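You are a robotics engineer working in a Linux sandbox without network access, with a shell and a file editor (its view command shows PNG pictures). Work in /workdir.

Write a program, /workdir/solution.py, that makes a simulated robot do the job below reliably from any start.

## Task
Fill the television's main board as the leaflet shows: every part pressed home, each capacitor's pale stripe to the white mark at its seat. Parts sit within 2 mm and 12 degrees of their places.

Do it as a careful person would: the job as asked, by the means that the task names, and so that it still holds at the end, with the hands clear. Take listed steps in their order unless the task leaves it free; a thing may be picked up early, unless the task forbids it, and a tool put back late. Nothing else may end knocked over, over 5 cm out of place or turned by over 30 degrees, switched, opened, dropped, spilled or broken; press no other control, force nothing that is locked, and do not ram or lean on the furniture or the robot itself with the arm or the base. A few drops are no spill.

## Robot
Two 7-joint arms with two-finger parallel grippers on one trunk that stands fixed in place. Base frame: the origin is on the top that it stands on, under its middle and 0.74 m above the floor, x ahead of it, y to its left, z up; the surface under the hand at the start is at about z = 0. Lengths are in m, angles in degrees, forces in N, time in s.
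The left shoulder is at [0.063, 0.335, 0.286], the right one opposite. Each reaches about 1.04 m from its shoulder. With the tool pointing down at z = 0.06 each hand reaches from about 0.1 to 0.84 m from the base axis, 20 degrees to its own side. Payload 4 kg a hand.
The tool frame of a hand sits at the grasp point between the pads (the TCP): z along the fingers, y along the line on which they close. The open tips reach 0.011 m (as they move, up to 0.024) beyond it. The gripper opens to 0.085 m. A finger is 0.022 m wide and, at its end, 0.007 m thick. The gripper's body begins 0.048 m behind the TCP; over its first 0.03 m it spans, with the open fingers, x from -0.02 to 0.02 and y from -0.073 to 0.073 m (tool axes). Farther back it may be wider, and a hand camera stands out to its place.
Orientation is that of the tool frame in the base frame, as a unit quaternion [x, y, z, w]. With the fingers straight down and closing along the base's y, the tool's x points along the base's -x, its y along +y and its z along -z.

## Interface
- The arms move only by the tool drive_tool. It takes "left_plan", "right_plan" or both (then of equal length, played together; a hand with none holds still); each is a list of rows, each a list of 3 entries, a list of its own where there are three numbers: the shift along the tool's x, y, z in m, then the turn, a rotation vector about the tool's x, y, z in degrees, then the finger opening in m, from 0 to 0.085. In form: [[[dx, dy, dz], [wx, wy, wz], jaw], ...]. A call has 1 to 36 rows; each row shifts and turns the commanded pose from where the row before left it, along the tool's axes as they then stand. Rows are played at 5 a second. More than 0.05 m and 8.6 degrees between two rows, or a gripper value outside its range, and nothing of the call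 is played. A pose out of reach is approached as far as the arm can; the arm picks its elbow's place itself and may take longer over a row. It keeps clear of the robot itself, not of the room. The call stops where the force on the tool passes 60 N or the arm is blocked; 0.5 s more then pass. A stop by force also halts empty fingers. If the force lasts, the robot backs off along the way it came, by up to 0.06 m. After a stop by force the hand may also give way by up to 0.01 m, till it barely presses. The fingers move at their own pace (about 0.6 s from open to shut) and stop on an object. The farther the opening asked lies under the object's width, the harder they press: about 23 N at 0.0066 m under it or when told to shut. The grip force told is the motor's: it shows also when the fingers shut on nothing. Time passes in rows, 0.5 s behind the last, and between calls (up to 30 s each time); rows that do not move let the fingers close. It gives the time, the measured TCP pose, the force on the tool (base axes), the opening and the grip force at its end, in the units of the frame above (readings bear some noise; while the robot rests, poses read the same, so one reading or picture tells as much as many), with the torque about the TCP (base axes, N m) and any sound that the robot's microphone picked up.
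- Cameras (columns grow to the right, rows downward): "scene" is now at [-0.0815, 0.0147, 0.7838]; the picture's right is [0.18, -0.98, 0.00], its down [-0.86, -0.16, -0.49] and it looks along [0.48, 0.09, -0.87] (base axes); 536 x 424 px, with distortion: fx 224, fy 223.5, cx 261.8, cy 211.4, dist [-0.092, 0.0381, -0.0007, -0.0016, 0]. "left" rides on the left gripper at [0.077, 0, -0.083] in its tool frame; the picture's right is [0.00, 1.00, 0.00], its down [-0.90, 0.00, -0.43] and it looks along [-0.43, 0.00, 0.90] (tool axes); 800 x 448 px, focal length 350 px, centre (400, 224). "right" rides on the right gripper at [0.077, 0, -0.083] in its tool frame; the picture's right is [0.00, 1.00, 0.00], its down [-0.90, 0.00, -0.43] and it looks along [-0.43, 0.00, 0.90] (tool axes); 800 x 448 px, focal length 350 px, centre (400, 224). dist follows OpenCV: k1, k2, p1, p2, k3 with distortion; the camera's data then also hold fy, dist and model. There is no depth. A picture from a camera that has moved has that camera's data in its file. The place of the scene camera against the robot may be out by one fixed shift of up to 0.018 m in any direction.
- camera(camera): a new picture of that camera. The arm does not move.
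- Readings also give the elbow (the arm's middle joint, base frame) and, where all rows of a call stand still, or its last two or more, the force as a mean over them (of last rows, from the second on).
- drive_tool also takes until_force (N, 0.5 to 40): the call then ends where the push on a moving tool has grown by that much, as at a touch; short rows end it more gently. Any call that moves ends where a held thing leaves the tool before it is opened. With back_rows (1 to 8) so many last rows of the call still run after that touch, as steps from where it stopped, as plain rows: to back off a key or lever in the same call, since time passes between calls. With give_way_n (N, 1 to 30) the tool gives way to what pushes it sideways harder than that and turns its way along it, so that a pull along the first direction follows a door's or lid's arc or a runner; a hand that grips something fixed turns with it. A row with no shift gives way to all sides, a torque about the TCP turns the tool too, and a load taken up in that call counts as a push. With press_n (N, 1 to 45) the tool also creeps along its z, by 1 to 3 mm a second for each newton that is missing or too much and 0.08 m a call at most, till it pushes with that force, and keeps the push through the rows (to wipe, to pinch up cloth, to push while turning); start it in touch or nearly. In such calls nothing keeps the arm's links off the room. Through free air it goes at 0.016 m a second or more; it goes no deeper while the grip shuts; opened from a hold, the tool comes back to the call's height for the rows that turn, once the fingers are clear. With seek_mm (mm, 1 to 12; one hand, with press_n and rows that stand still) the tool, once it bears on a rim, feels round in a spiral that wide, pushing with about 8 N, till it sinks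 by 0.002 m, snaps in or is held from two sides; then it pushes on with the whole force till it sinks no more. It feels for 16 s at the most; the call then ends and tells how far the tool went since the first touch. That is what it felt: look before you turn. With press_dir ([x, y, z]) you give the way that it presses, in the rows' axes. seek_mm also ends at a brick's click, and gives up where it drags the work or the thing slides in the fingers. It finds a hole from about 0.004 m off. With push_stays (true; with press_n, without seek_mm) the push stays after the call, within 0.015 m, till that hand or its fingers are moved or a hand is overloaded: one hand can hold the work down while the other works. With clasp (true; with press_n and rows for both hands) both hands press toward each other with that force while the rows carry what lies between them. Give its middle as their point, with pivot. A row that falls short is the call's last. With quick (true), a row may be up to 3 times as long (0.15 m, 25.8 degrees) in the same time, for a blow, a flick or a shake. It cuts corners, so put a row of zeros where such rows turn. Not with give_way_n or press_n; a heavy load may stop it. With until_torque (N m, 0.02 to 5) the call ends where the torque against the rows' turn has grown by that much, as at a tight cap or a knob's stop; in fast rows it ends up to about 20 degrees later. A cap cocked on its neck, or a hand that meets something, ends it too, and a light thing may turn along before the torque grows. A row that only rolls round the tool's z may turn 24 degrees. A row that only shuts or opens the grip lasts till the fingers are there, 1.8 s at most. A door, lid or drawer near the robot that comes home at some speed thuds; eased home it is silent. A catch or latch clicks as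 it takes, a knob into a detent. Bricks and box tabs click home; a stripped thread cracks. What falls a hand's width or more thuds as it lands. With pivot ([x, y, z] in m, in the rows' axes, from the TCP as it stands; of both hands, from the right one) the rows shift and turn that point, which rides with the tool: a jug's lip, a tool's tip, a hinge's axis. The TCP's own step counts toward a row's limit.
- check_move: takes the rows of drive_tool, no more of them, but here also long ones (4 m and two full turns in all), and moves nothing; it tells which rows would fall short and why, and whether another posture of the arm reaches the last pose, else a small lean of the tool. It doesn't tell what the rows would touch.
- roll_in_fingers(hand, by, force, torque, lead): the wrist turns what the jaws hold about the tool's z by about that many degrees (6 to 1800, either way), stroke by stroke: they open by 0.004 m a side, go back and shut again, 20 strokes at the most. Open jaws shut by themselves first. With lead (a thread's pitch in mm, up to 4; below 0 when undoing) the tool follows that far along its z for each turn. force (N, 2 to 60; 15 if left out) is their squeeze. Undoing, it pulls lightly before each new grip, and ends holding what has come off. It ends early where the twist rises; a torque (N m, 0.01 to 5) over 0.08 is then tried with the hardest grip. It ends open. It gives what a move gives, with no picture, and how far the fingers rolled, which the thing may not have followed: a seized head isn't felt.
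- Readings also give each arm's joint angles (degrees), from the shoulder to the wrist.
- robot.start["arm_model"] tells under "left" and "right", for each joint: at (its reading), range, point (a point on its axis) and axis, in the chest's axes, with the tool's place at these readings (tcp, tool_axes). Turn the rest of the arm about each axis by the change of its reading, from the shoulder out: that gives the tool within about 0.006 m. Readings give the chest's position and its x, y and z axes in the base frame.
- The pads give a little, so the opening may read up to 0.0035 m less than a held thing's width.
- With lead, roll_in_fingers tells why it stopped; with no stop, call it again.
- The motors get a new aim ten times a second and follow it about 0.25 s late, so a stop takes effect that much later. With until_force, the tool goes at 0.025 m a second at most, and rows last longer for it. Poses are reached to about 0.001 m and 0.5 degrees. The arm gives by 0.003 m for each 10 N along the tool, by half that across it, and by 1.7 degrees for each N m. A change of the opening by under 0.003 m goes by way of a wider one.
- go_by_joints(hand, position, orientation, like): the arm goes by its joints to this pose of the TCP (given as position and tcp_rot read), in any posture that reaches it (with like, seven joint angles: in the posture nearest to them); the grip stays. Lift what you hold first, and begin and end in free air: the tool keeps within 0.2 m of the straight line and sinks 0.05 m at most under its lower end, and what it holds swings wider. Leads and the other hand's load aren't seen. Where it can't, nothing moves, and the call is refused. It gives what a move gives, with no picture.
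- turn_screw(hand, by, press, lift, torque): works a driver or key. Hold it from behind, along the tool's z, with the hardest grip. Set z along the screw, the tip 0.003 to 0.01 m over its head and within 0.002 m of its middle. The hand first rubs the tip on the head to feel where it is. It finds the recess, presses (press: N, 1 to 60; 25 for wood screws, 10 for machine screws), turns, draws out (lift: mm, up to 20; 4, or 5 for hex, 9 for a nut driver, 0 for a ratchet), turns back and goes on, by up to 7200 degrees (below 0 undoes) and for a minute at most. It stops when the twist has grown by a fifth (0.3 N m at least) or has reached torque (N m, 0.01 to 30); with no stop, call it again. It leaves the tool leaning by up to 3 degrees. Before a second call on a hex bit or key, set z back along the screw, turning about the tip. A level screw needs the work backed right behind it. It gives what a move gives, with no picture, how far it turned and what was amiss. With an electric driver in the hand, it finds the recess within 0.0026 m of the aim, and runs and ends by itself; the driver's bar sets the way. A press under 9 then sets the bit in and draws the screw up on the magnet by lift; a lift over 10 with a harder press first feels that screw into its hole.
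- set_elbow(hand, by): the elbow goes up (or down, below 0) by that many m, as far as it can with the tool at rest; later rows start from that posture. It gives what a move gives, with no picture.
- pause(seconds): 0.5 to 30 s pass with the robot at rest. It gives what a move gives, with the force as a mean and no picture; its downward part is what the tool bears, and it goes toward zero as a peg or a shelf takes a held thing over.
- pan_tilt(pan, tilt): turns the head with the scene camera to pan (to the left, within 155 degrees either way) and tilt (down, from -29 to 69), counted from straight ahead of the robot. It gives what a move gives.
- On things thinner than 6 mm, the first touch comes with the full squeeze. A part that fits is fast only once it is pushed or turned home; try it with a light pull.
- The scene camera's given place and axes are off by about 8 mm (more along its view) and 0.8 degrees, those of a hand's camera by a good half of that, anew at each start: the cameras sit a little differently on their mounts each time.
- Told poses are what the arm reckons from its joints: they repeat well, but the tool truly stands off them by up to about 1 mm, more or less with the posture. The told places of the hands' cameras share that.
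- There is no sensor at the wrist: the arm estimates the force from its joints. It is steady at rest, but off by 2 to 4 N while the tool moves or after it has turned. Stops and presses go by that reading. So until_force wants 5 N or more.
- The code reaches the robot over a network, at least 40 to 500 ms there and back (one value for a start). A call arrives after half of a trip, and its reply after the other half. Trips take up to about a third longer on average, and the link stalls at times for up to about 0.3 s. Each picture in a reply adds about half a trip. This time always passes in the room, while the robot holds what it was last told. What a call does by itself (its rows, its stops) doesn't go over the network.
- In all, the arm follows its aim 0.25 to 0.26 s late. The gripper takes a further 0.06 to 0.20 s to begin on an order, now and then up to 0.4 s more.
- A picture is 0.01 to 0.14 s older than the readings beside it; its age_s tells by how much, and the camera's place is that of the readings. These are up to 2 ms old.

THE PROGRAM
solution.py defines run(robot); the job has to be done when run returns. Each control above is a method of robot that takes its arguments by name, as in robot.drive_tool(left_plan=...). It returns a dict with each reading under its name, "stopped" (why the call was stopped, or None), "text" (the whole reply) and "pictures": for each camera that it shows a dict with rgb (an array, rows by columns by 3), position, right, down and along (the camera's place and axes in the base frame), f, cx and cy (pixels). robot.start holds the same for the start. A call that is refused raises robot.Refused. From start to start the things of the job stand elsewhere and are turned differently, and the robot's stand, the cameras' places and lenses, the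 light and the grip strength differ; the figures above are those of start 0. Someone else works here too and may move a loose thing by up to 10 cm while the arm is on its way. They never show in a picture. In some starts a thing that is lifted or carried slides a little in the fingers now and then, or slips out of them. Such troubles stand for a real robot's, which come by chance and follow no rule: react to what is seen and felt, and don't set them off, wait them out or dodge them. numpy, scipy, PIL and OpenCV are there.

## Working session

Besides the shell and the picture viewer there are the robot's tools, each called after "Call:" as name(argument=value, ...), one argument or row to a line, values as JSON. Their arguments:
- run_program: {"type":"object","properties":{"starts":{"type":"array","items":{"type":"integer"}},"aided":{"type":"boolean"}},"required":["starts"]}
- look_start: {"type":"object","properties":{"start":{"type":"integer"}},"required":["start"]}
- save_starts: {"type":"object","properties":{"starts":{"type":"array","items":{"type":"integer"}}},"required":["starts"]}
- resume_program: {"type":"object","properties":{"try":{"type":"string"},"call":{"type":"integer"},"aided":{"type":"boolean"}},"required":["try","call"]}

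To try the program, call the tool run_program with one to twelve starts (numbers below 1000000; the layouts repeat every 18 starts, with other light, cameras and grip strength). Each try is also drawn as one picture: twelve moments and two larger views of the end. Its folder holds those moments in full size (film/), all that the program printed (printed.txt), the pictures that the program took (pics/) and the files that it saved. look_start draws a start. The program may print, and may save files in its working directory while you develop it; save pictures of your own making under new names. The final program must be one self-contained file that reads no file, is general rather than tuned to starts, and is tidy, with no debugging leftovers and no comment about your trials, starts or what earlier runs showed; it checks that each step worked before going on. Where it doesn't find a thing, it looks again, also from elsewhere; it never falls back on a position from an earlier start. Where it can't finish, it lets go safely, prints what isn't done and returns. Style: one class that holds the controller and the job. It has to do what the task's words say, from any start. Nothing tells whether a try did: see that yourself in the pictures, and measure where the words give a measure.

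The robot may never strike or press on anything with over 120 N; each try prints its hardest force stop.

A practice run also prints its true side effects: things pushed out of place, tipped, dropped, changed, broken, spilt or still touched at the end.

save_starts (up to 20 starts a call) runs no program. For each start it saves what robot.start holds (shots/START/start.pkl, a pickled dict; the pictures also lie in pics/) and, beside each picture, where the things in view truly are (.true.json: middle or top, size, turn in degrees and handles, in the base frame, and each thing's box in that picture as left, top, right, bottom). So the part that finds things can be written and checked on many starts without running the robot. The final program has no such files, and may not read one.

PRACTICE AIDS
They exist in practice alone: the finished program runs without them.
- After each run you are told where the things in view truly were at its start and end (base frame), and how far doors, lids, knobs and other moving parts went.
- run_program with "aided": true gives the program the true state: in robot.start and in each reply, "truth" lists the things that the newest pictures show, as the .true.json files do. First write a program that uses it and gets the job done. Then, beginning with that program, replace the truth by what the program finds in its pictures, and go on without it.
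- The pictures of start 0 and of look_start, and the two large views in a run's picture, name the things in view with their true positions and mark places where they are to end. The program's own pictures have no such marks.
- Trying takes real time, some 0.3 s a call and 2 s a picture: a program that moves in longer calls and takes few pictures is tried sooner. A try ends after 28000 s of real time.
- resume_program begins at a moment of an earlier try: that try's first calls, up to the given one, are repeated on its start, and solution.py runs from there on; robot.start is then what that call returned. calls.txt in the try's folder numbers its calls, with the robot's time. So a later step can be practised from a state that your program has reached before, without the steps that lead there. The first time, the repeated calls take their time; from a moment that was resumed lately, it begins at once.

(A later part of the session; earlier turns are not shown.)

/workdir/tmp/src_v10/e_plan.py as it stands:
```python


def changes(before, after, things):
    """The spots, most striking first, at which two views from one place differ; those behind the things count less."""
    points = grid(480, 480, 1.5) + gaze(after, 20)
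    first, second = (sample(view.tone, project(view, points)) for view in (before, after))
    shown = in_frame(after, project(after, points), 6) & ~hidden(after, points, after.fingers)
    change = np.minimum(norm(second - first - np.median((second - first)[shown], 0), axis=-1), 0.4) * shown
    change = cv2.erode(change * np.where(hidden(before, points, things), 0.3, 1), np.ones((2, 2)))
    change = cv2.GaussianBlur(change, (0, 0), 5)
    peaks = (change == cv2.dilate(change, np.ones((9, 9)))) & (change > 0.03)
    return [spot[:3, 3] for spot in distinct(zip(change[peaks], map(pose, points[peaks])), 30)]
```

View /workdir/tmp/a.png

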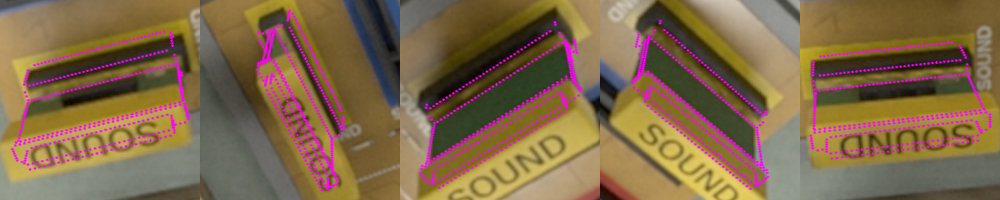

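```bash
cd /workdir && ls && wc -l src/*.py && cat build.sh && cmp solution.py tmp/final_v1.py && echo same
```

```text
build.sh
dev
pics
runs
shots
solution.py
src
start0
tmp
   73 src/a_geom.py
   68 src/b_model.py
  146 src/c_board.py
  229 src/d_parts.py
  165 src/e_plan.py
  625 src/f_job.py
 1306 total
#!/bin/sh
cd /workdir
if [ "$1" = final ]; then cat src/*.py | grep -v '#DEV$' > solution.py; else cat src/*.py dev/tail.py $2 > solution.py; fi
python3 -c "import ast;ast.parse(open('solution.py').read())" && wc -l solution.py
same
```

```bash
cd /workdir && cat src/f_job.py
```

```text
# ---------------------------------------------------------------- the controller and the job

MOUNT = pose((77, 0, -82.2), (0, -25.5, 0)) @ pose(turn=(0, 0, 90))
SHOULDERS = {"left": (63, 335), "right": (63, -335)}
READY, PARKED, REACHING = [16, 23, 0, 64, 0, 93, -16], [50, 0, 0, 75, 0, -60, 0], [59, 53, 0, 122, 0, -85]
HANDOVER, ASIDE = level(470, 350, 185, 150) @ DOWN, level(520, 420, 205, 180) @ DOWN
HANDED, MISSING = ("in the right hand", "offered by the right hand"), ("lost", "nowhere to be seen")
FAINTLY_SEEN, PLAINLY_SEEN = 0.46, 0.54
LOOKOUTS = [(350, 100), (450, 250), (250, -50), (250, 250), (500, 50), (600, 350)]


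def raised(place, by):
    return level(0, 0, by) @ place


def at_height(place, z):
    return raised(place, z - place[2, 3])


def drawn_back(tool, by):
    return tool @ pose((0, 0, -by))


def viewpoint(target, distance, heading, lean=0):
    """The pose of the tool at which its camera looks at the target from this distance."""
    return level(*target, heading) @ DOWN @ pose(turn=(0, lean, 0)) @ pose((0.43 * distance - 77, 0, 83 - 0.9 * distance))


def coordinates(tool):
    """A tool pose as its position, its heading, and the two parts of its swing away from straight down."""
    turn = tool @ DOWN
    heading = np.degrees(np.arctan2(turn[1, 0] - turn[0, 1], turn[0, 0] + turn[1, 1]))
    return np.r_[tool[:3, 3], heading, turn_of(turn @ level(0, 0, 0, -heading))[:2]]


def easy_heading(position, hand="left"):
    """The heading at which the wrist is in the middle of its range: with the camera toward the shoulder."""
    return np.angle(complex(*(SHOULDERS[hand] - position[:2])), deg=True)


class BoardFiller:
    """Looks, picks and presses with the left hand. The right one only helps to turn a fallen part upright.

    A step that does not work raises RuntimeError with what was seen or felt.
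    """

    def __init__(self, robot):
        self.robot, self.reading, self.setbacks = robot, robot.start, (RuntimeError, robot.Refused)
        self.reading_error, self.mount_error = {hand: np.zeros(3) for hand in SHOULDERS}, np.eye(4)
        self.aim = {hand: self.tool(hand) for hand in SHOULDERS}
        self.jaw = {hand: 85.0 for hand in SHOULDERS}
        self.board = self.printed = self.easel = self.overview = self.held = self.hold = self.grip = None
        self.stands, self.surveys, self.snapped, self.helping = {}, [], False, False
        self.parts = [Record(kind=shape, seat=pose(seat), stand=stand, cell=np.r_[STAND_PITCH * cell, 0], place=None, top=None,
                             state="in its stand", taken_from=None, strayed=False) for shape, seat, stand, cell in LEAFLET]

    # ------------------------------------------------------------ moving

    def tool(self, hand="left"):
        turn = Rotation.from_quat(self.reading[hand + "_tcp_rot"]).as_rotvec(degrees=True)
        return pose(np.multiply(self.reading[hand + "_position"], 1000) - self.reading_error[hand], turn)

    def opening(self, hand="left"):
        return self.reading[hand + "_width"] * 1000

    def rows(self, goals, hand, pace, turn_pace, jaw):
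        """Rows that lead through the goals, turning the way round that keeps the wrist within its range."""
        before, rows = self.aim[hand], []
        wrist = self.reading[hand + "_joint angles"][6] * (1 if hand == "left" else -1)
        for goal in goals:
            start, end = coordinates(before), coordinates(goal)
            wrist += wrap(easy_heading(end, hand) - easy_heading(start, hand))
            turn = wrap(end[3] - start[3])
            if abs(turn) > 30:
                turn = wrist - wrap(wrist - turn)
            end[3], wrist = start[3] + turn, wrist - turn
            count = int(max(norm((end - start)[:3]) / pace, (abs(turn) + norm((end - start)[4:])) / turn_pace)) + 1
            for point in np.linspace(start, end, count + 1)[1:]:
                after = pose(point[:3], (*point[4:], 0)) @ level(0, 0, 0, point[3]) @ DOWN
                step, before = inv(before) @ after, after
                rows.append([(step[:3, 3] / 1000).tolist(), turn_of(step).tolist(), jaw / 1000])
        return rows

    def move(self, *goals, jaw=None, hand="left", pace=45.0, rest=0, **options):
        """Drives the tool through the goals, then rests for some rows. Tells whether it went all the way."""
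        jaw = self.jaw[hand] = self.jaw[hand] if jaw is None else float(np.clip(jaw, 0, 85))
        rows = self.rows(goals, hand, pace, 8.0, jaw) + [[[0, 0, 0], [0, 0, 0], jaw / 1000]] * rest
        for first in range(0, len(rows), 36):
            self.reading = self.robot.drive_tool(**{hand + "_plan": rows[first:first + 36]}, **options)
            self.snapped |= any(line.startswith("heard") and "snap" in line for line in self.reading["text"].splitlines())
            if self.reading["stopped"]:
                break
        # The arm settles a little beside its aim, so a small miss is only half believed.
        aim = goals[-1] if goals else self.aim[hand]
        miss = inv(aim) @ self.tool(hand)
        off = max(norm(miss[:3, 3]) / 1.5, norm(turn_of(miss)))
        self.aim[hand] = self.tool(hand) if self.reading["stopped"] or off > 1 else aim @ pose(miss[:3, 3] / 2, turn_of(miss) / 2)
        if self.held and self.opening() < self.grip.width - 4:
            self.unload("lost")
            raise RuntimeError("it slipped out of the fingers")
        return not self.reading["stopped"]

    def feel(self, *goals, pace=5.0, force=8, hand="left"):
        """Goes slowly through the goals and stops at a touch."""
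        return self.move(*goals, hand=hand, pace=pace, until_force=force)

    def in_reach(self, *goals, jaw):
        return "fall short" not in self.robot.check_move(left_plan=self.rows(goals, "left", 200, 45, jaw))["text"]

    def safe_height(self):
        """The height of the TCP at which the fingers and their load pass over everything."""
        load = norm(apply(self.hold, corners(self.held.kind.solids)), axis=-1) if self.held else [0]
        tops = [apply(place, corners(solids))[:, 2].max() for place, solids in self.things(self.held)]
        return max(STAND_HEIGHT + LINE.height, *tops) + 12 + max(25, *load)

    def travel(self, goal, jaw=None):
        """Goes over everything to the goal, or to above it where it lies low."""
        height, here = self.safe_height(), self.aim["left"]
        way = [at_height(here, height)] * int(here[2, 3] < height - 3)
        if here[2, 3] < height - 15 and jaw is not None:
            self.move(way.pop())
        goal = at_height(goal, max(height, goal[2, 3]))
        if not self.move(*way, goal, jaw=jaw, rest=1):
            raise RuntimeError("the arm was stopped on its way")
        if norm((self.tool() - goal)[:3, 3]) > 15 or norm(turn_of(inv(goal) @ self.tool())) > 4:
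            self.get_ready()
            raise RuntimeError("the arm does not reach that far")

    def raise_elbow(self):
        """Brings the left elbow back up where turns of the hand have swung it out."""
        if abs(self.reading["left_joint angles"][2]) > 35:
            self.reading = self.robot.set_elbow(hand="left", by=0.2)
            self.aim["left"] = self.tool()

    def pose_at(self, hand, posture):
        """The pose of the tool at these joint angles."""
        arm, link = self.robot.start["arm_model"][hand], pose(np.multiply(self.reading["chest position"], 1000))
        for turn, point, axis in zip(np.subtract(posture, arm["at"]), np.multiply(arm["point"], 1000), np.array(arm["axis"])):
            link = link @ pose(point, turn * axis) @ pose(-point)
        return link @ pose(np.multiply(arm["tcp"], 1000), turn_of(np.transpose(arm["tool_axes"])))

    def swing(self, hand, posture, goal=None):
        """Goes by the joints to this posture, or to the goal in a posture like it."""
        goal = self.pose_at(hand, posture) if goal is None else goal
        self.reading = self.robot.go_by_joints(hand=hand, position=(goal[:3, 3] / 1000).tolist(), like=list(map(float, posture)),
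                                               orientation=Rotation.from_matrix(goal[:3, :3]).as_quat().tolist())
        self.aim[hand] = self.tool(hand)
        if self.reading["stopped"]:
            raise RuntimeError("the arm was stopped on its way")

    def swing_right_arm(self, posture):
        """Goes in short stages, so that the elbow stays in front of the shoulder and off the wall."""
        for stage in np.linspace(self.reading["right_joint angles"], posture, 4)[1:]:
            self.swing("right", stage)

    def park_right_hand(self):
        if self.helping and norm((self.tool("right") - HANDOVER)[:3, 3]) < 90:
            self.move(drawn_back(self.tool("right"), 120), hand="right")
        if self.helping:
            self.travel(ASIDE)
        self.swing_right_arm(PARKED)
        self.helping = False

    def get_ready(self):
        """Brings the left arm, high over the table, into the posture in which it works."""
        self.move(at_height(self.tool(), 380))
        self.swing("left", READY)

    # ------------------------------------------------------------ looking

    def view_of(self, reply, hand):
        picture = reply["pictures"][hand]
        axes = np.transpose([picture[name] for name in ("right", "down", "along")])
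        rgb, told = np.float32(picture["rgb"]), pose(np.multiply(picture["position"], 1000), turn_of(axes))
        tool = told @ inv(MOUNT)
        return Record(rgb=rgb, tone=tone_of(rgb), told=told, camera=told @ self.mount_error, tool=tool, focal=picture["f"],
                      centre=np.array([picture["cx"], picture["cy"]]) - 0.5, fingers=[(tool, finger_solids(self.opening(hand)))])

    def look(self):
        """A new view from the left hand. The camera's told place is the standard to which the arm's readings are brought."""
        view = self.view_of(self.robot.camera(camera="left"), "left")
        self.reading_error["left"] += np.clip((self.tool() - view.tool)[:3, 3], -1.5, 1.5) / 3
        return view

    def look_at(self, target, distance, heading, jaw=85):
        self.travel(viewpoint(target, distance, heading), None if self.held else jaw)
        return self.look()

    def look_round(self, target):
        """Close views of the target from up to four sides, spread over those that the arm reaches."""
        tools = [viewpoint(target, 220, easy_heading(target) + turn) for turn in range(-120, 121, 20)]
        tools = [at_height(tool, max(tool[2, 3], self.safe_height())) for tool in tools]
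        tools = [tool for tool in tools if has_room(tool, 60, [(self.easel, EASEL)]) and self.in_reach(tool, jaw=60)]
        views = []
        for index in np.linspace(0, len(tools) - 1, min(len(tools), 4)):
            if self.in_reach(tools[round(index)], jaw=60):
                self.travel(tools[round(index)], jaw=60)
                views.append(self.look())
        self.raise_elbow()
        return views

    def look_again(self, view):
        """A new view from where this one was taken."""
        self.travel(view.tool, jaw=0)
        self.raise_elbow()
        return self.look()

    def place_of(self, part):
        if part is self.held:
            return self.tool() @ self.hold
        return self.board @ part.seat if part.state == "seated" else part.place

    def things(self, but=None):
        """The poses and solids of all that is known to stand on the table or to be held over it."""
        parts = [part for part in self.parts if part is not but and part.place is not None and part.state not in MISSING]
        return [(self.board, BOARD), *[(stand, STAND) for stand in self.stands.values()],
                *[(self.place_of(part), part.kind.body) for part in parts],
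                *[(self.tool("right"), hand_solids(self.opening("right"))) for part in self.parts if part.state in HANDED]]

    # ------------------------------------------------------------ finding the board

    def spot_board(self, views):
        """Finds the empty board roughly, in these views or else by looking round the table."""
        for spot in [None, *LOOKOUTS]:
            if spot:
                self.move(viewpoint((*spot, 0), 380, -180), jaw=85, rest=1)
                views = [self.look()]
            sightings = [one for one in map(sight_empty_board, views) if one]
            if sightings:
                board = max(sightings, key=lambda one: len(one.holes)).board
                self.board = level(*board[:2, 3], BOARD_HEIGHT, yaw_of(board))
                return
        raise RuntimeError("the main board is not to be seen")

    def study_board(self):
        """Looks at the empty board from four sides, to learn its pose, its print and how the camera sits on the hand."""
        sightings = []
        for distance, heading, lean in [(240, 65, 0), (220, 0, 25), (210, -45, -8), (220, -115, 10)] * 3:
            self.travel(viewpoint(self.board[:3, 3], distance, yaw_of(self.board) + heading, lean), 85)
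            sighting = sight_empty_board(self.look())
            if not sighting or len(sighting.holes) < 12:
                self.spot_board([])
                continue
            sightings = [*sightings[-3:], sighting]
            self.board = level(*sighting.board[:2, 3], BOARD_HEIGHT, yaw_of(sighting.board))
            if len(sightings) == 4 and (solved := solve_mount(sightings)):
                (self.mount_error, self.board), self.printed = solved, learn_print(sightings)
                for part in self.parts:
                    self.read_mark(part, sightings)
                return
        raise RuntimeError("the views of the main board do not agree")

    @staticmethod
    def read_mark(part, sightings):
        """Turns a capacitor's seat so that the stripe comes to the white mark."""
        if part.kind.striped:
            turns = [pale_turn([one.view], part.kind, one.board @ raised(part.seat, -part.kind.height)) for one in sightings]
            LOG("mark", np.array(turns))  #DEV
            part.seat = part.seat @ level(0, 0, 0, 180 * (np.median(np.abs(turns)) > 110))

    def see_board(self, view, reach=6, turns=(0,)):
        """Updates the board's pose from the view. Tells whether the view shows it."""
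        before = self.board
        self.board = search_print(view, self.printed, before, reach, turns)
        board = fit_print(view, self.printed, self.board, self.things())
        self.board = before if board is None else board
        return board is not None

    def find_board(self):
        """Finds the board anew, from high enough to see it wherever it may have been pushed."""
        for distance, heading in ((330, -90), (330, 0), (420, -45)):
            view = self.look_at(self.board[:3, 3], distance, yaw_of(self.board) + heading)
            if self.see_board(view, 140, range(-40, 41)):
                return view
        raise RuntimeError("the main board is not to be seen")

    # ------------------------------------------------------------ finding the parts
< truncated lines 280-347 >
... the work and clear of the robot's own feet."""
        x, y, _ = np.moveaxis(apply(inv(self.board), points), -1, 0)
        left, right, trunk = (norm(points[..., :2] - foot, axis=-1) for foot in (*SHOULDERS.values(), (0, 0)))
        return (abs(x) < 560) & (y > -330) & (points[..., 0] > -60) & (left > 200) & (right > 100) & (trunk > 55)

    def suspect_spots(self, part):
        """Where a part that strayed may lie, each spot with the eye that saw it: where it was, and where the table has changed."""
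        emptied = [(self.stands[one.stand] @ pose(one.cell), one.kind.body) for one in self.parts if one.state != "in its stand"]
        middles = [apply(place, part.kind.middle) for place in (part.place, part.taken_from) if place is not None]
        known = [np.array([(x, y, 20), (x, y, 500)]) for x, y, _ in middles]
        if middles[0][2] < 30 + part.kind.height / 2:
            yield known[0]
        for before in (self.overview, *self.surveys):
            now = self.look_again(before)
            if before is self.overview and not self.see_board(now):
                self.find_board()
            expected = emptied + ([] if before is self.overview else self.things()[1 + len(self.stands):])
            spots = [(spot, now.camera[:3, 3]) for spot in changes(before, now, expected, self.within_reach)[:3]]
            yield from spots[:1] + known + spots[1:]

    def search(self, part):
        """Finds a part that fell or was moved, going from spot to spot till it is plainly seen. Tells whether it is seen at all."""
        tried, best, part.strayed = [], FAINTLY_SEEN, True
        spread = grid(*[10 + part.kind.height / 4] * 2, 2).reshape(-1, 3)
        for spot, eye in self.suspect_spots(part):
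            if any(norm(spot - other) < 12 for other in tried):
                continue
            tried.append(spot)
            LOG("spot", spot)  #DEV
            middles = [eye + (spot - eye) * (z - eye[2]) / (spot - eye)[2] + spread for z in range(4, 72, 3)]
            best = self.recognise(part, self.look_round(spot), np.concatenate(middles), best)
            if best > PLAINLY_SEEN:
                break
            self.travel(self.pose_at("left", READY))
        return best > FAINTLY_SEEN

    def recognise(self, part, views, middles, best=FAINTLY_SEEN):
        """Takes the part's pose from the views, near one of these middles, if it fits better than the best so far; returns the best."""
        sockets = apply(self.board, part.seat[:3, 3]), apply(self.stands[part.stand], part.cell)
        place, quality = fit_tumbled(views, part.kind, middles, self.things(part), sockets) if len(views) > 1 else (None, 0)
        LOG("tumbled", part.kind.name, quality, quality and apply(place, part.kind.middle), quality and place[2, :3])  #DEV
        if quality > best:
            part.place = right_way_round(views, part.kind, place, part.top, self.things(part)) if place[2, 2] > 0.6 else place
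        return max(best, quality)

    # ------------------------------------------------------------ handling one part

    def choose_grip(self, part):
        """The best grip that the arm reaches and that has room for the hand, and the opening with which to come down."""
        things, height, refused = [*self.things(part), (self.easel, EASEL)], self.safe_height() + 30, []
        for grip in chain(upright_grips(part.kind), loose_grips(part.kind, part.place, unit(SHOULDERS["left"] - part.place[:2, 3]))):
            goal, seat = part.place @ grip.tool, self.board @ part.seat @ grip.tool
            if goal[2, 2] > -0.72 or any(norm(turn_of(inv(other) @ goal)) < 5 for other in refused):
                continue
            onward = [at_height(goal, height), at_height(seat, height), seat] if grip.upright and not self.helping else []
            if not has_room(goal, grip.width, things) or onward and not has_room(seat, grip.width + 4, things):
                continue
            if jaw := next((jaw for jaw in np.minimum(grip.width + np.array([16, 10, 6]), 85) if has_room(goal, jaw, things)), None):
                if self.in_reach(at_height(drawn_back(goal, 40), height), goal, *onward, jaw=jaw):
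                    LOG("grip", grip.upright, grip.width, jaw, grip.foot, grip.bearing, coordinates(goal))  #DEV
                    return grip, jaw
                refused.append(goal)
        raise RuntimeError("the hand cannot get at it")

    def pick(self, part):
        """Looks at the part from close above and closes the fingers on it."""
        grip, jaw = self.choose_grip(part)
        self.travel(drawn_back(part.place @ grip.tool, 40), jaw)
        view = self.look()
        place = self.see_part(part, view, (5, 5, 0, 0, 0, 5))
        stand_moved = part.state == "in its stand" and self.fit_stand(view, part.stand, self.stands[part.stand])[1] < 0.36
        if place is None or stand_moved:
            self.note_missing(part)
            raise RuntimeError("it is not where it was")
        turn = pale_turn([view], part.kind, place) if part.kind.striped and grip.upright else 0
        part.place = place @ level(0, 0, 0, turn)
        if abs(turn) > 25:
            raise RuntimeError("its stripe points elsewhere")
        if part.state == "in its stand":
            part.top = top_of(view, part.kind, part.place)
        goal = part.place @ grip.tool
        self.feel(drawn_back(goal, 40), goal)
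        came_down = norm((self.tool() - goal)[:3, 3]) < 3
        if came_down:
            self.move(jaw=0, rest=1)
        if not came_down or abs(self.opening() - grip.width) > 2.5:
            self.move(jaw=jaw, rest=1)
            self.move(drawn_back(self.tool(), 40), pace=10)
            part.state = {"lying loose": "lost", HANDED[1]: HANDED[0]}.get(part.state, part.state)
            raise RuntimeError("the fingers did not close on it" if came_down else "the fingers met something on their way down")
        self.held, self.grip, self.hold, part.state = part, grip, inv(grip.tool), "in the hand"
        self.hold[::2, 3] = apply(inv(self.tool()), place[:3, 3])[::2]

    def note_missing(self, part):
        """A part that is not in its place has either moved with its stand or is lost."""
        before = part.place
        if part.state == "in its stand":
            self.find_stands([part.stand])
        if norm((part.place - before)[:3, 3]) < 3:
            part.state = "in the right hand" if part.state in HANDED else "lost"

    def unload(self, state):
        part = self.held
        part.taken_from, part.place, part.state, self.held = part.place, self.place_of(part), state, None

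    def let_go(self, state):
        self.unload(state)
        self.move(jaw=self.opening() + 8, rest=1)

    def set_down(self, goal):
        """Lowers the load toward the goal till it touches something, and leaves it there."""
        self.feel(goal, force=6)
        self.let_go("lost")
        self.move(drawn_back(self.tool(), 40), pace=10)

    def put_down(self, part):
        """Lays the part as flat as it can where there is most room on a stand."""
        spots = np.concatenate([apply(stand, grid(64, 64, 8)).reshape(-1, 3) for stand in self.stands.values()])
        room = clearance(spots + (0, 0, 55), self.things(part)) - norm(spots - HANDOVER[:3, 3], axis=-1) / 50
        body = apply(self.hold, cloud(part.kind.solids, 3))
        for spot in distinct(zip(room, map(pose, spots)), 30):
            tools = [level(0, 0, 0, easy_heading(spot[:3, 3])) @ DOWN @ pose(turn=(0, lean, 0)) for lean in range(-40, 41, 5)]
            tool = min(tools, key=lambda one: np.ptp(apply(one, body)[:, 2]) + 5 * one[2, 2])
            goal = spot @ inv(level(*apply(tool, body)[:, :2].mean(0), apply(tool, body)[:, 2].min())) @ tool
            if self.in_reach(at_height(goal, self.safe_height()), goal, jaw=0):
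                break
        self.travel(goal)
        self.set_down(raised(goal, -2))

    def hand_over(self, part, grip):
        """Has the right hand take the part by its foot, with this grip, and hold it upright for the left one."""
        self.travel(ASIDE)
        self.raise_elbow()
        roll, self.helping = np.angle(complex(*(HANDOVER @ self.hold @ grip.tool)[2, :2]), deg=True), True
        self.swing_right_arm([*REACHING, np.clip(roll, -165, 165)])
        self.travel(HANDOVER)
        goal = self.place_of(part) @ grip.tool
        self.move(drawn_back(goal, 70), jaw=grip.width + 24, hand="right", rest=3)
        if not self.feel(goal, hand="right"):
            raise RuntimeError("the right hand met something on its way to it")
        self.move(jaw=0, rest=1, hand="right")
        if abs(self.opening("right") - grip.width) > 4.5:
            raise RuntimeError("the right hand did not close on it")
        self.let_go("in the right hand")
        self.move(raised(self.tool(), 25), pace=8)
        self.move(raised(self.tool(), 90))
        self.swing("right", [*REACHING, np.copysign(165, roll)], level(*HANDOVER[:3, 3], REACHING[0]) @ pose(turn=(0, 90, 0)))
        part.place = self.tool("right") @ inv(grip.tool)

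    def offer(self, part):
        """Looks at how the part stands in the right hand."""
        middle = apply(part.place, part.kind.middle)
        self.recognise(part, self.look_round(middle), middle + cloud([block(20, 20, 20)], 2))
        part.state = "offered by the right hand" if self.opening("right") > 0.8 else "lost"

    def take_over(self):
        """Has the right hand let go of the part and return to its place."""
        self.move(jaw=self.opening("right") + 14, rest=1, hand="right")
        self.park_right_hand()

    def press(self, force, **options):
        """Presses the load straight down, no harder than the grip holds. Tells whether it has been heard to snap in."""
        force = min(force, max(15, 0.72 * self.reading["left_grip_force"]))
        self.move(rest=5, press_n=force, press_dir=(-self.tool()[2, :3]).tolist(), **options)
        LOG("press", force, (inv(self.board @ self.held.seat) @ self.place_of(self.held))[:3, 3])  #DEV
        return self.snapped

    def holds_fast(self, part):
        """Tries a part that stands in its seat with a light pull."""
        in_seat = norm((self.place_of(part) - self.board @ part.seat)[:3, 3]) < 5
        return in_seat and self.move(self.tool(), rest=3) and not self.feel(raised(self.tool(), 25), force=10)

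    def insert(self, part):
        """Carries the part to its seat and presses it till it snaps in."""
        gripped, pins = self.hold, part.kind.pins
        for attempt in range(6):
            if self.holds_fast(part):
                return
            if part.strayed and attempt % 2:
                gripped = self.hold = gripped @ level(0, 0, 0, part.kind.twin)
            self.travel(self.board @ part.seat @ inv(self.hold))
            view = self.look()
            self.see_load(view, gripped, freely=attempt in (2, 3, 5))
            if not self.see_board(view):
                self.find_board()
                continue
            goal, self.snapped = self.board @ part.seat @ inv(self.hold), False
            if not self.feel(raised(goal, 45), raised(goal, pins + 6)):
                continue
            self.feel(raised(goal, pins + 4), raised(goal, -2), pace=2.5, force=6)
            if self.snapped or self.press(15):
                return
            in_holes = (self.tool() - goal)[2, 3] < pins - 0.5
            if in_holes and (self.press(26) or self.press(34)) or attempt and self.press(24, seek_mm=attempt // 2 + 3):
                return
        self.put_down(part)
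        raise RuntimeError("it does not go into its seat")

    def release(self, part):
        """Lets go of the part and makes sure that it sits all the way down in its seat."""
        self.let_go("seated")
        self.travel(self.tool())
        view = self.look()
        if not self.see_board(view):
            view = self.find_board()
        place = self.see_part(part, view, (0, 0, 8, 0, 0, 0))
        if place is None or (place - self.place_of(part))[2, 3] > 1.8:
            part.state = "lost"
            raise RuntimeError("it does not seem to sit in its seat")

    def advance(self, part):
        """Takes the part one stage nearer to its seat."""
        if self.overview is None:
            self.overview = self.look_again(self.surveys[0])
        elif self.helping and part.state not in HANDED:
            self.take_over()
        elif part.state == "in the right hand":
            self.offer(part)
        elif part.state in MISSING:
            part.state = "lying loose" if self.search(part) else "nowhere to be seen"
        elif not self.held:
            self.pick(part)
        elif self.grip.upright:
            self.insert(part)
            self.press(25)
            self.release(part)
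        elif grip := foot_grip(part.kind, self.grip):
            self.hand_over(part, grip)
        else:
            self.put_down(part)

    def install(self, part):
        """Brings the part into its seat from wherever it is, and goes on from wherever a setback leaves it."""
        self.overview, setbacks = None, 0
        for _ in range(40):
            try:
                self.advance(part)
            except self.setbacks as setback:
                print(f"{part.kind.name}: {setback}")
                setbacks += 1
            if part.state in ("seated", "nowhere to be seen") or setbacks > 7:
                break
        self.empty_hands()

    def empty_hands(self):
        if self.helping:
            self.park_right_hand()
        if self.held:
            self.put_down(self.held)

    def survey(self):
        """Takes the wide views with which later ones are compared, and finds the leaflet's easel."""
        self.easel = find_easel(self.look_at(apply(self.board, (0, 40, 0)), 480, yaw_of(self.board) - 90, jaw=0), self.board)
        self.surveys = [self.look_at(apply(self.board, (0, y, 0)), 520, yaw_of(self.board) - 90, jaw=0) for y in (-50, -260)]

    def run(self):
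        """Finds the work and installs the parts in turn; those that did not go in are tried once more at the end."""
        try:
            self.park_right_hand()
            self.get_ready()
            self.spot_board([self.view_of(self.robot.start, hand) for hand in SHOULDERS])
            self.study_board()
            self.find_stands({part.stand for part in self.parts})
            self.survey()
            for part in 2 * self.parts:
                if part.state != "seated":
                    self.install(part)
        except self.setbacks as setback:
            print(f"Stopped: {setback}")
        with suppress(*self.setbacks):
            if self.held:
                self.set_down(at_height(self.tool(), 10))
            self.get_ready()
        undone = [f"{part.kind.name} ({part.state})" for part in self.parts if part.state != "seated"]
        print("Not done: " + ", ".join(undone) if undone else "All parts are pressed home.")


def run(robot):
    BoardFiller(robot).run()
```

```bash
cd /workdir && cat src/e_plan.py
```

```text
# ---------------------------------------------------------------- finding a part that fell

def changes(before, after, things, possible):
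    """The possible spots, most striking first, at which two views from one place differ; those behind the things count less."""
    points = grid(600, 600, 1.5) + gaze(after, 20)
    first, second = (sample(view.tone, project(view, points)) for view in (before, after))
    shown = possible(points) & in_frame(after, project(after, points), 6) & ~hidden(after, points, after.fingers)
    change = np.minimum(norm(second - first - np.median((second - first)[shown], 0), axis=-1), 0.4) * shown
    change = cv2.erode(change * np.where(hidden(before, points, things), 0.3, 1), np.ones((2, 2)))
    change = cv2.GaussianBlur(change, (0, 0), 5)
    peaks = (change == cv2.dilate(change, np.ones((9, 9)))) & (change > 0.03)
    return [spot[:3, 3] for spot in distinct(zip(change[peaks], map(pose, points[peaks])), 30)]


def edge_maps(view):
    """For twelve directions of an edge, how strong a one lies near each pixel."""
    across, along = np.mgrid[-7:8, -7:8]
    kernel = np.float32(across * np.exp(-across ** 2 / 2 - along ** 2 / 24))
    kernels = [cv2.warpAffine(kernel, cv2.getRotationMatrix2D((7, 7), -angle, 1), (15, 15)) for angle in range(0, 180, 15)]
    steps = [norm(cv2.filter2D(view.tone, -1, one * 1.5 / (kernel * across).sum()), axis=-1) for one in kernels]
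    steps = np.maximum(steps - np.roll(steps, 6, 0), 0)
    return np.array([cv2.GaussianBlur(cv2.dilate(step / (step + 0.15), np.ones((3, 3))), (0, 0), 1.5) for step in steps])


def tumbled_poses(views, shape, middles):
    """Rough poses, best first, at which the views may show the shape, turned in any way, with its middle at one of these points."""
    ups = unit(np.array([up for up in product((0, -0.41, 0.41, -1, 1), repeat=3) if max(np.abs(up)) == 1]))
    tilts = [pose(turn=Rotation.align_vectors((0, 0, 1), up)[0].as_rotvec(degrees=True)) for up in ups]
    turns = [level(0, 0, 0, yaw) @ tilt @ pose(-shape.middle) for tilt in tilts for yaw in range(0, 360, 15)]
    aspects, centre, scores = [], middles.mean(0), np.zeros((len(turns), len(middles)), np.float32)
    for eye in shape.middle + 220 * ups:
        points, tangents = (values.mean(1) for values in outline(shape, eye))
        shown = ~hidden(Record(camera=pose(eye)), points, [(np.eye(4), shape.solids)])
        aspects.append(np.array([points, points + tangents])[:, shown])
    for view in views:
        shifts = np.int32(np.round((project(view, middles) - project(view, centre)) / 2))
        pad = 2 * abs(shifts).max()
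        windows = sliding_window_view(np.pad(edge_maps(view), ((0, 0), (pad, pad), (pad, pad))), (2 * pad + 1,) * 2, (1, 2))
        for turn, score in zip(turns, scores):
            aspect = aspects[np.argmax(ups @ turn[:3, :3].T @ (view.camera[:3, 3] - centre))]
            pixels, ahead = project(view, apply(turn, aspect) + centre)
            x, y = np.int32(np.clip(pixels + 0.5, 0, np.array(view.rgb.shape[1::-1]) - 1)).T
            direction = np.int32(np.round(np.angle((ahead - pixels) @ [1, 1j], deg=True) / 15)) % 12
            crowding = np.exp(-cdist(pixels, pixels) ** 2 / 50).sum(1)
            votes = np.average(windows[direction, y, x, ::2, ::2], 0, np.float32(1 / crowding))
            score += votes[tuple((shifts + pad // 2).T[::-1])]
    return [pose(middles[scores[i].argmax()]) @ turns[i] for i in np.argsort(-scores.max(1))]


def fit_tumbled(views, shape, middles, things, sockets):
    """The pose, turned in any way and clear of the things, at which the shape best fits the views, and how well it does.

    Pins that would stick in something speak against a pose, unless it is at one of the sockets.
    """
    body, whole = cloud(shape.body, 8), cloud(shape.solids, 8)

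    def overlap(place, points):
        return -clearance(apply(place, points), things).min(initial=0)

    def merit(fit):
        return fit[1] - 0.012 * overlap(fit[0], body if norm(sockets - fit[0][:3, 3], axis=-1).min() < 6 else whole)

    rough = (place for place in tumbled_poses(views, shape, middles) if overlap(place, body) < 7)
    fits = [fit_shape(views, shape, place, (3, 3, 3, 12, 12, 12), things, place @ pose(shape.middle)) for place in islice(rough, 40)]
    return max((fit for fit in fits if overlap(fit[0], body) < 4), key=merit, default=(None, 0))


def right_way_round(views, shape, place, top, things):
    """Of the turns of an upright part about its own axis, the one at which it fits and its top looks as it did before."""
    if shape.striped:
        return place @ level(0, 0, 0, pale_turn(views, shape, place))

    def merit(fit):
        seen = np.mean([top_of(view, shape, fit[0]) for view in views], 0)
        return fit[1] + 0.2 * unit((seen - seen.mean(0)).ravel()) @ unit((top - top.mean(0)).ravel())

    fits = [fit_shape(views, shape, place @ level(0, 0, 0, turn), (2, 2, 2, 4, 4, 8), things) for turn in range(0, 360, 15)]
    LOG("round", np.array([[merit(fit), fit[1]] for fit in fits[::6]]).T.ravel(), np.argmax([merit(fit) for fit in fits]) * 15)  #DEV
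    return max(fits, key=merit)[0]


# ---------------------------------------------------------------- grips: poses of a tool in the frame of a part

DOWN = pose(turn=(0, 180, 0))
PAD_HALF_WIDTH = 11


def cloud(solids, step):
    """Points all through the solids, about this far apart."""
    points = []
    for solid in solids:
        half = (solid.high - solid.low) / 2
        inner = np.stack(np.meshgrid(*[np.linspace(-1, 1, int(2 * h / step) + 2) for h in half]), -1).reshape(-1, 3)
        if solid.drum:
            inner[:, :2] /= np.maximum(norm(inner[:, :2], axis=-1, keepdims=True), 1)
        points.append(solid.low + half + inner * half)
    return np.concatenate(points)


def hand_solids(jaw):
    """The fingers, the gripper's body and the camera in the tool's frame."""
    return [*finger_solids(jaw), block(40, 136, (-75, -52)), block((-38, 95), 92, (-90, -70))]


def has_room(tool, jaw, things):
    """Whether the hand, at this pose and opening, is clear of the things and of the table."""
    return all(clearance(apply(tool, cloud([solid], 6)), things).min() > 0.8 for solid in hand_solids(jaw))


def between_pads(points, x, tips, margin):
    """The points, given in a tool's axes, that lie between pads with their middle at x and their ends at tips."""
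    return points[(abs(points[:, 0] - x) < PAD_HALF_WIDTH + margin) & (abs(points[:, 2] - tips + 17) < 17 + margin)]


def grip_at(axes, points, x, tips, upright=False):
    """The grip with these axes, centred on what lies between the pads; None unless they bear on two proper faces."""
    near, within = (between_pads(points, x, tips, margin)[:, 1] for margin in (1.5, -2.5))
    if not len(within) or np.ptp(within) < np.ptp(near) - 0.6:
        return None
    bearing = min((within < near.min() + 0.8).sum(), (within > near.max() - 0.8).sum())
    tool = axes @ pose((x, (near.min() + near.max()) / 2, tips - tip_reach(np.ptp(near))))
    foot = apply(tool, corners(finger_solids(np.ptp(near))[:2]))[:, 2].min()
    return Record(tool=tool, width=np.ptp(near), bearing=bearing, foot=foot, upright=upright)


def upright_grips(shape):
    """The grips with which a part can be pressed into its seat, best first."""
    for lean, rise in product((0, 12, -12, 22, -22), (0, 2, 3.5, 5, 6.5, 9)):
        axes = level(0, 0, shape.tips + rise + 8 + abs(lean) / 5, 90 * shape.across - 90) @ DOWN @ pose(turn=(0, lean, 0))
        if grip := grip_at(axes, apply(inv(axes), cloud(shape.body, 1.5)), 0, 8, upright=True):
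            yield grip


def leaves_foot_free(grip, shape):
    """Whether the other hand has room to take the part by its foot."""
    return grip.foot > min(0.5 * shape.body[0].high[2], 14) and grip.tool[2, 2] < 0.1


def loose_grips(shape, place, home):
    """Grips from above for a part that lies anyhow, best first; the camera should point along home."""
    down, body, grips = -place[2, :3], cloud(shape.solids, 1.5), []
    yaws = np.degrees(np.arctan2(down[1], down[0])) + np.r_[-30:31:30, 150:211:30] if shape.body[0].drum else range(0, 360, 90)
    sides = [(0, 0, yaw) for yaw in yaws] + [(90, 0, 0), (-90, 0, 0)]
    for side, lean in product(sides, (0, 15, -15, 30, -30)):
        axes = pose(shape.middle, side) @ DOWN
        axes = axes @ pose(turn=(0, np.degrees(np.arctan2(down @ axes[:3, 0], down @ axes[:3, 2])) + lean, 0))
        points = apply(inv(axes), body)
        for x, short in product(np.linspace(-1, 1, 21) * (points[:, 0].max() + 6), (1.5, 4, 7, 11, 16, 22, 30)):
            if grip := grip_at(axes, points, x, points[:, 2].max() - short):
                grip.merit = (4 * leaves_foot_free(grip, shape) + np.tanh(grip.bearing / 40) - abs(x) / 100
                              + 2 * down @ axes[:3, 2] + 0.3 * home @ (place @ axes)[:2, 0])
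                grips.append(grip)
    yield from sorted(grips, key=lambda grip: -grip.merit)


def foot_grip(shape, grip):
    """The grip with which the other hand, coming along the line on which this grip closes, takes the part by its foot; or None."""
    highest = min(0.62 * grip.foot, 0.36 * shape.body[0].high[2], 9)
    for height in (highest, 0.7 * highest, 0.5 * highest) if leaves_foot_free(grip, shape) else ():
        axes = level(0, 0, height - PAD_HALF_WIDTH, np.degrees(np.arctan2(*-grip.tool[1::-1, 1]))) @ pose(turn=(0, 90, 0))
        if found := grip_at(axes, apply(inv(axes), cloud(shape.body, 1.5)), 0, 7):
            return found
    return None
```

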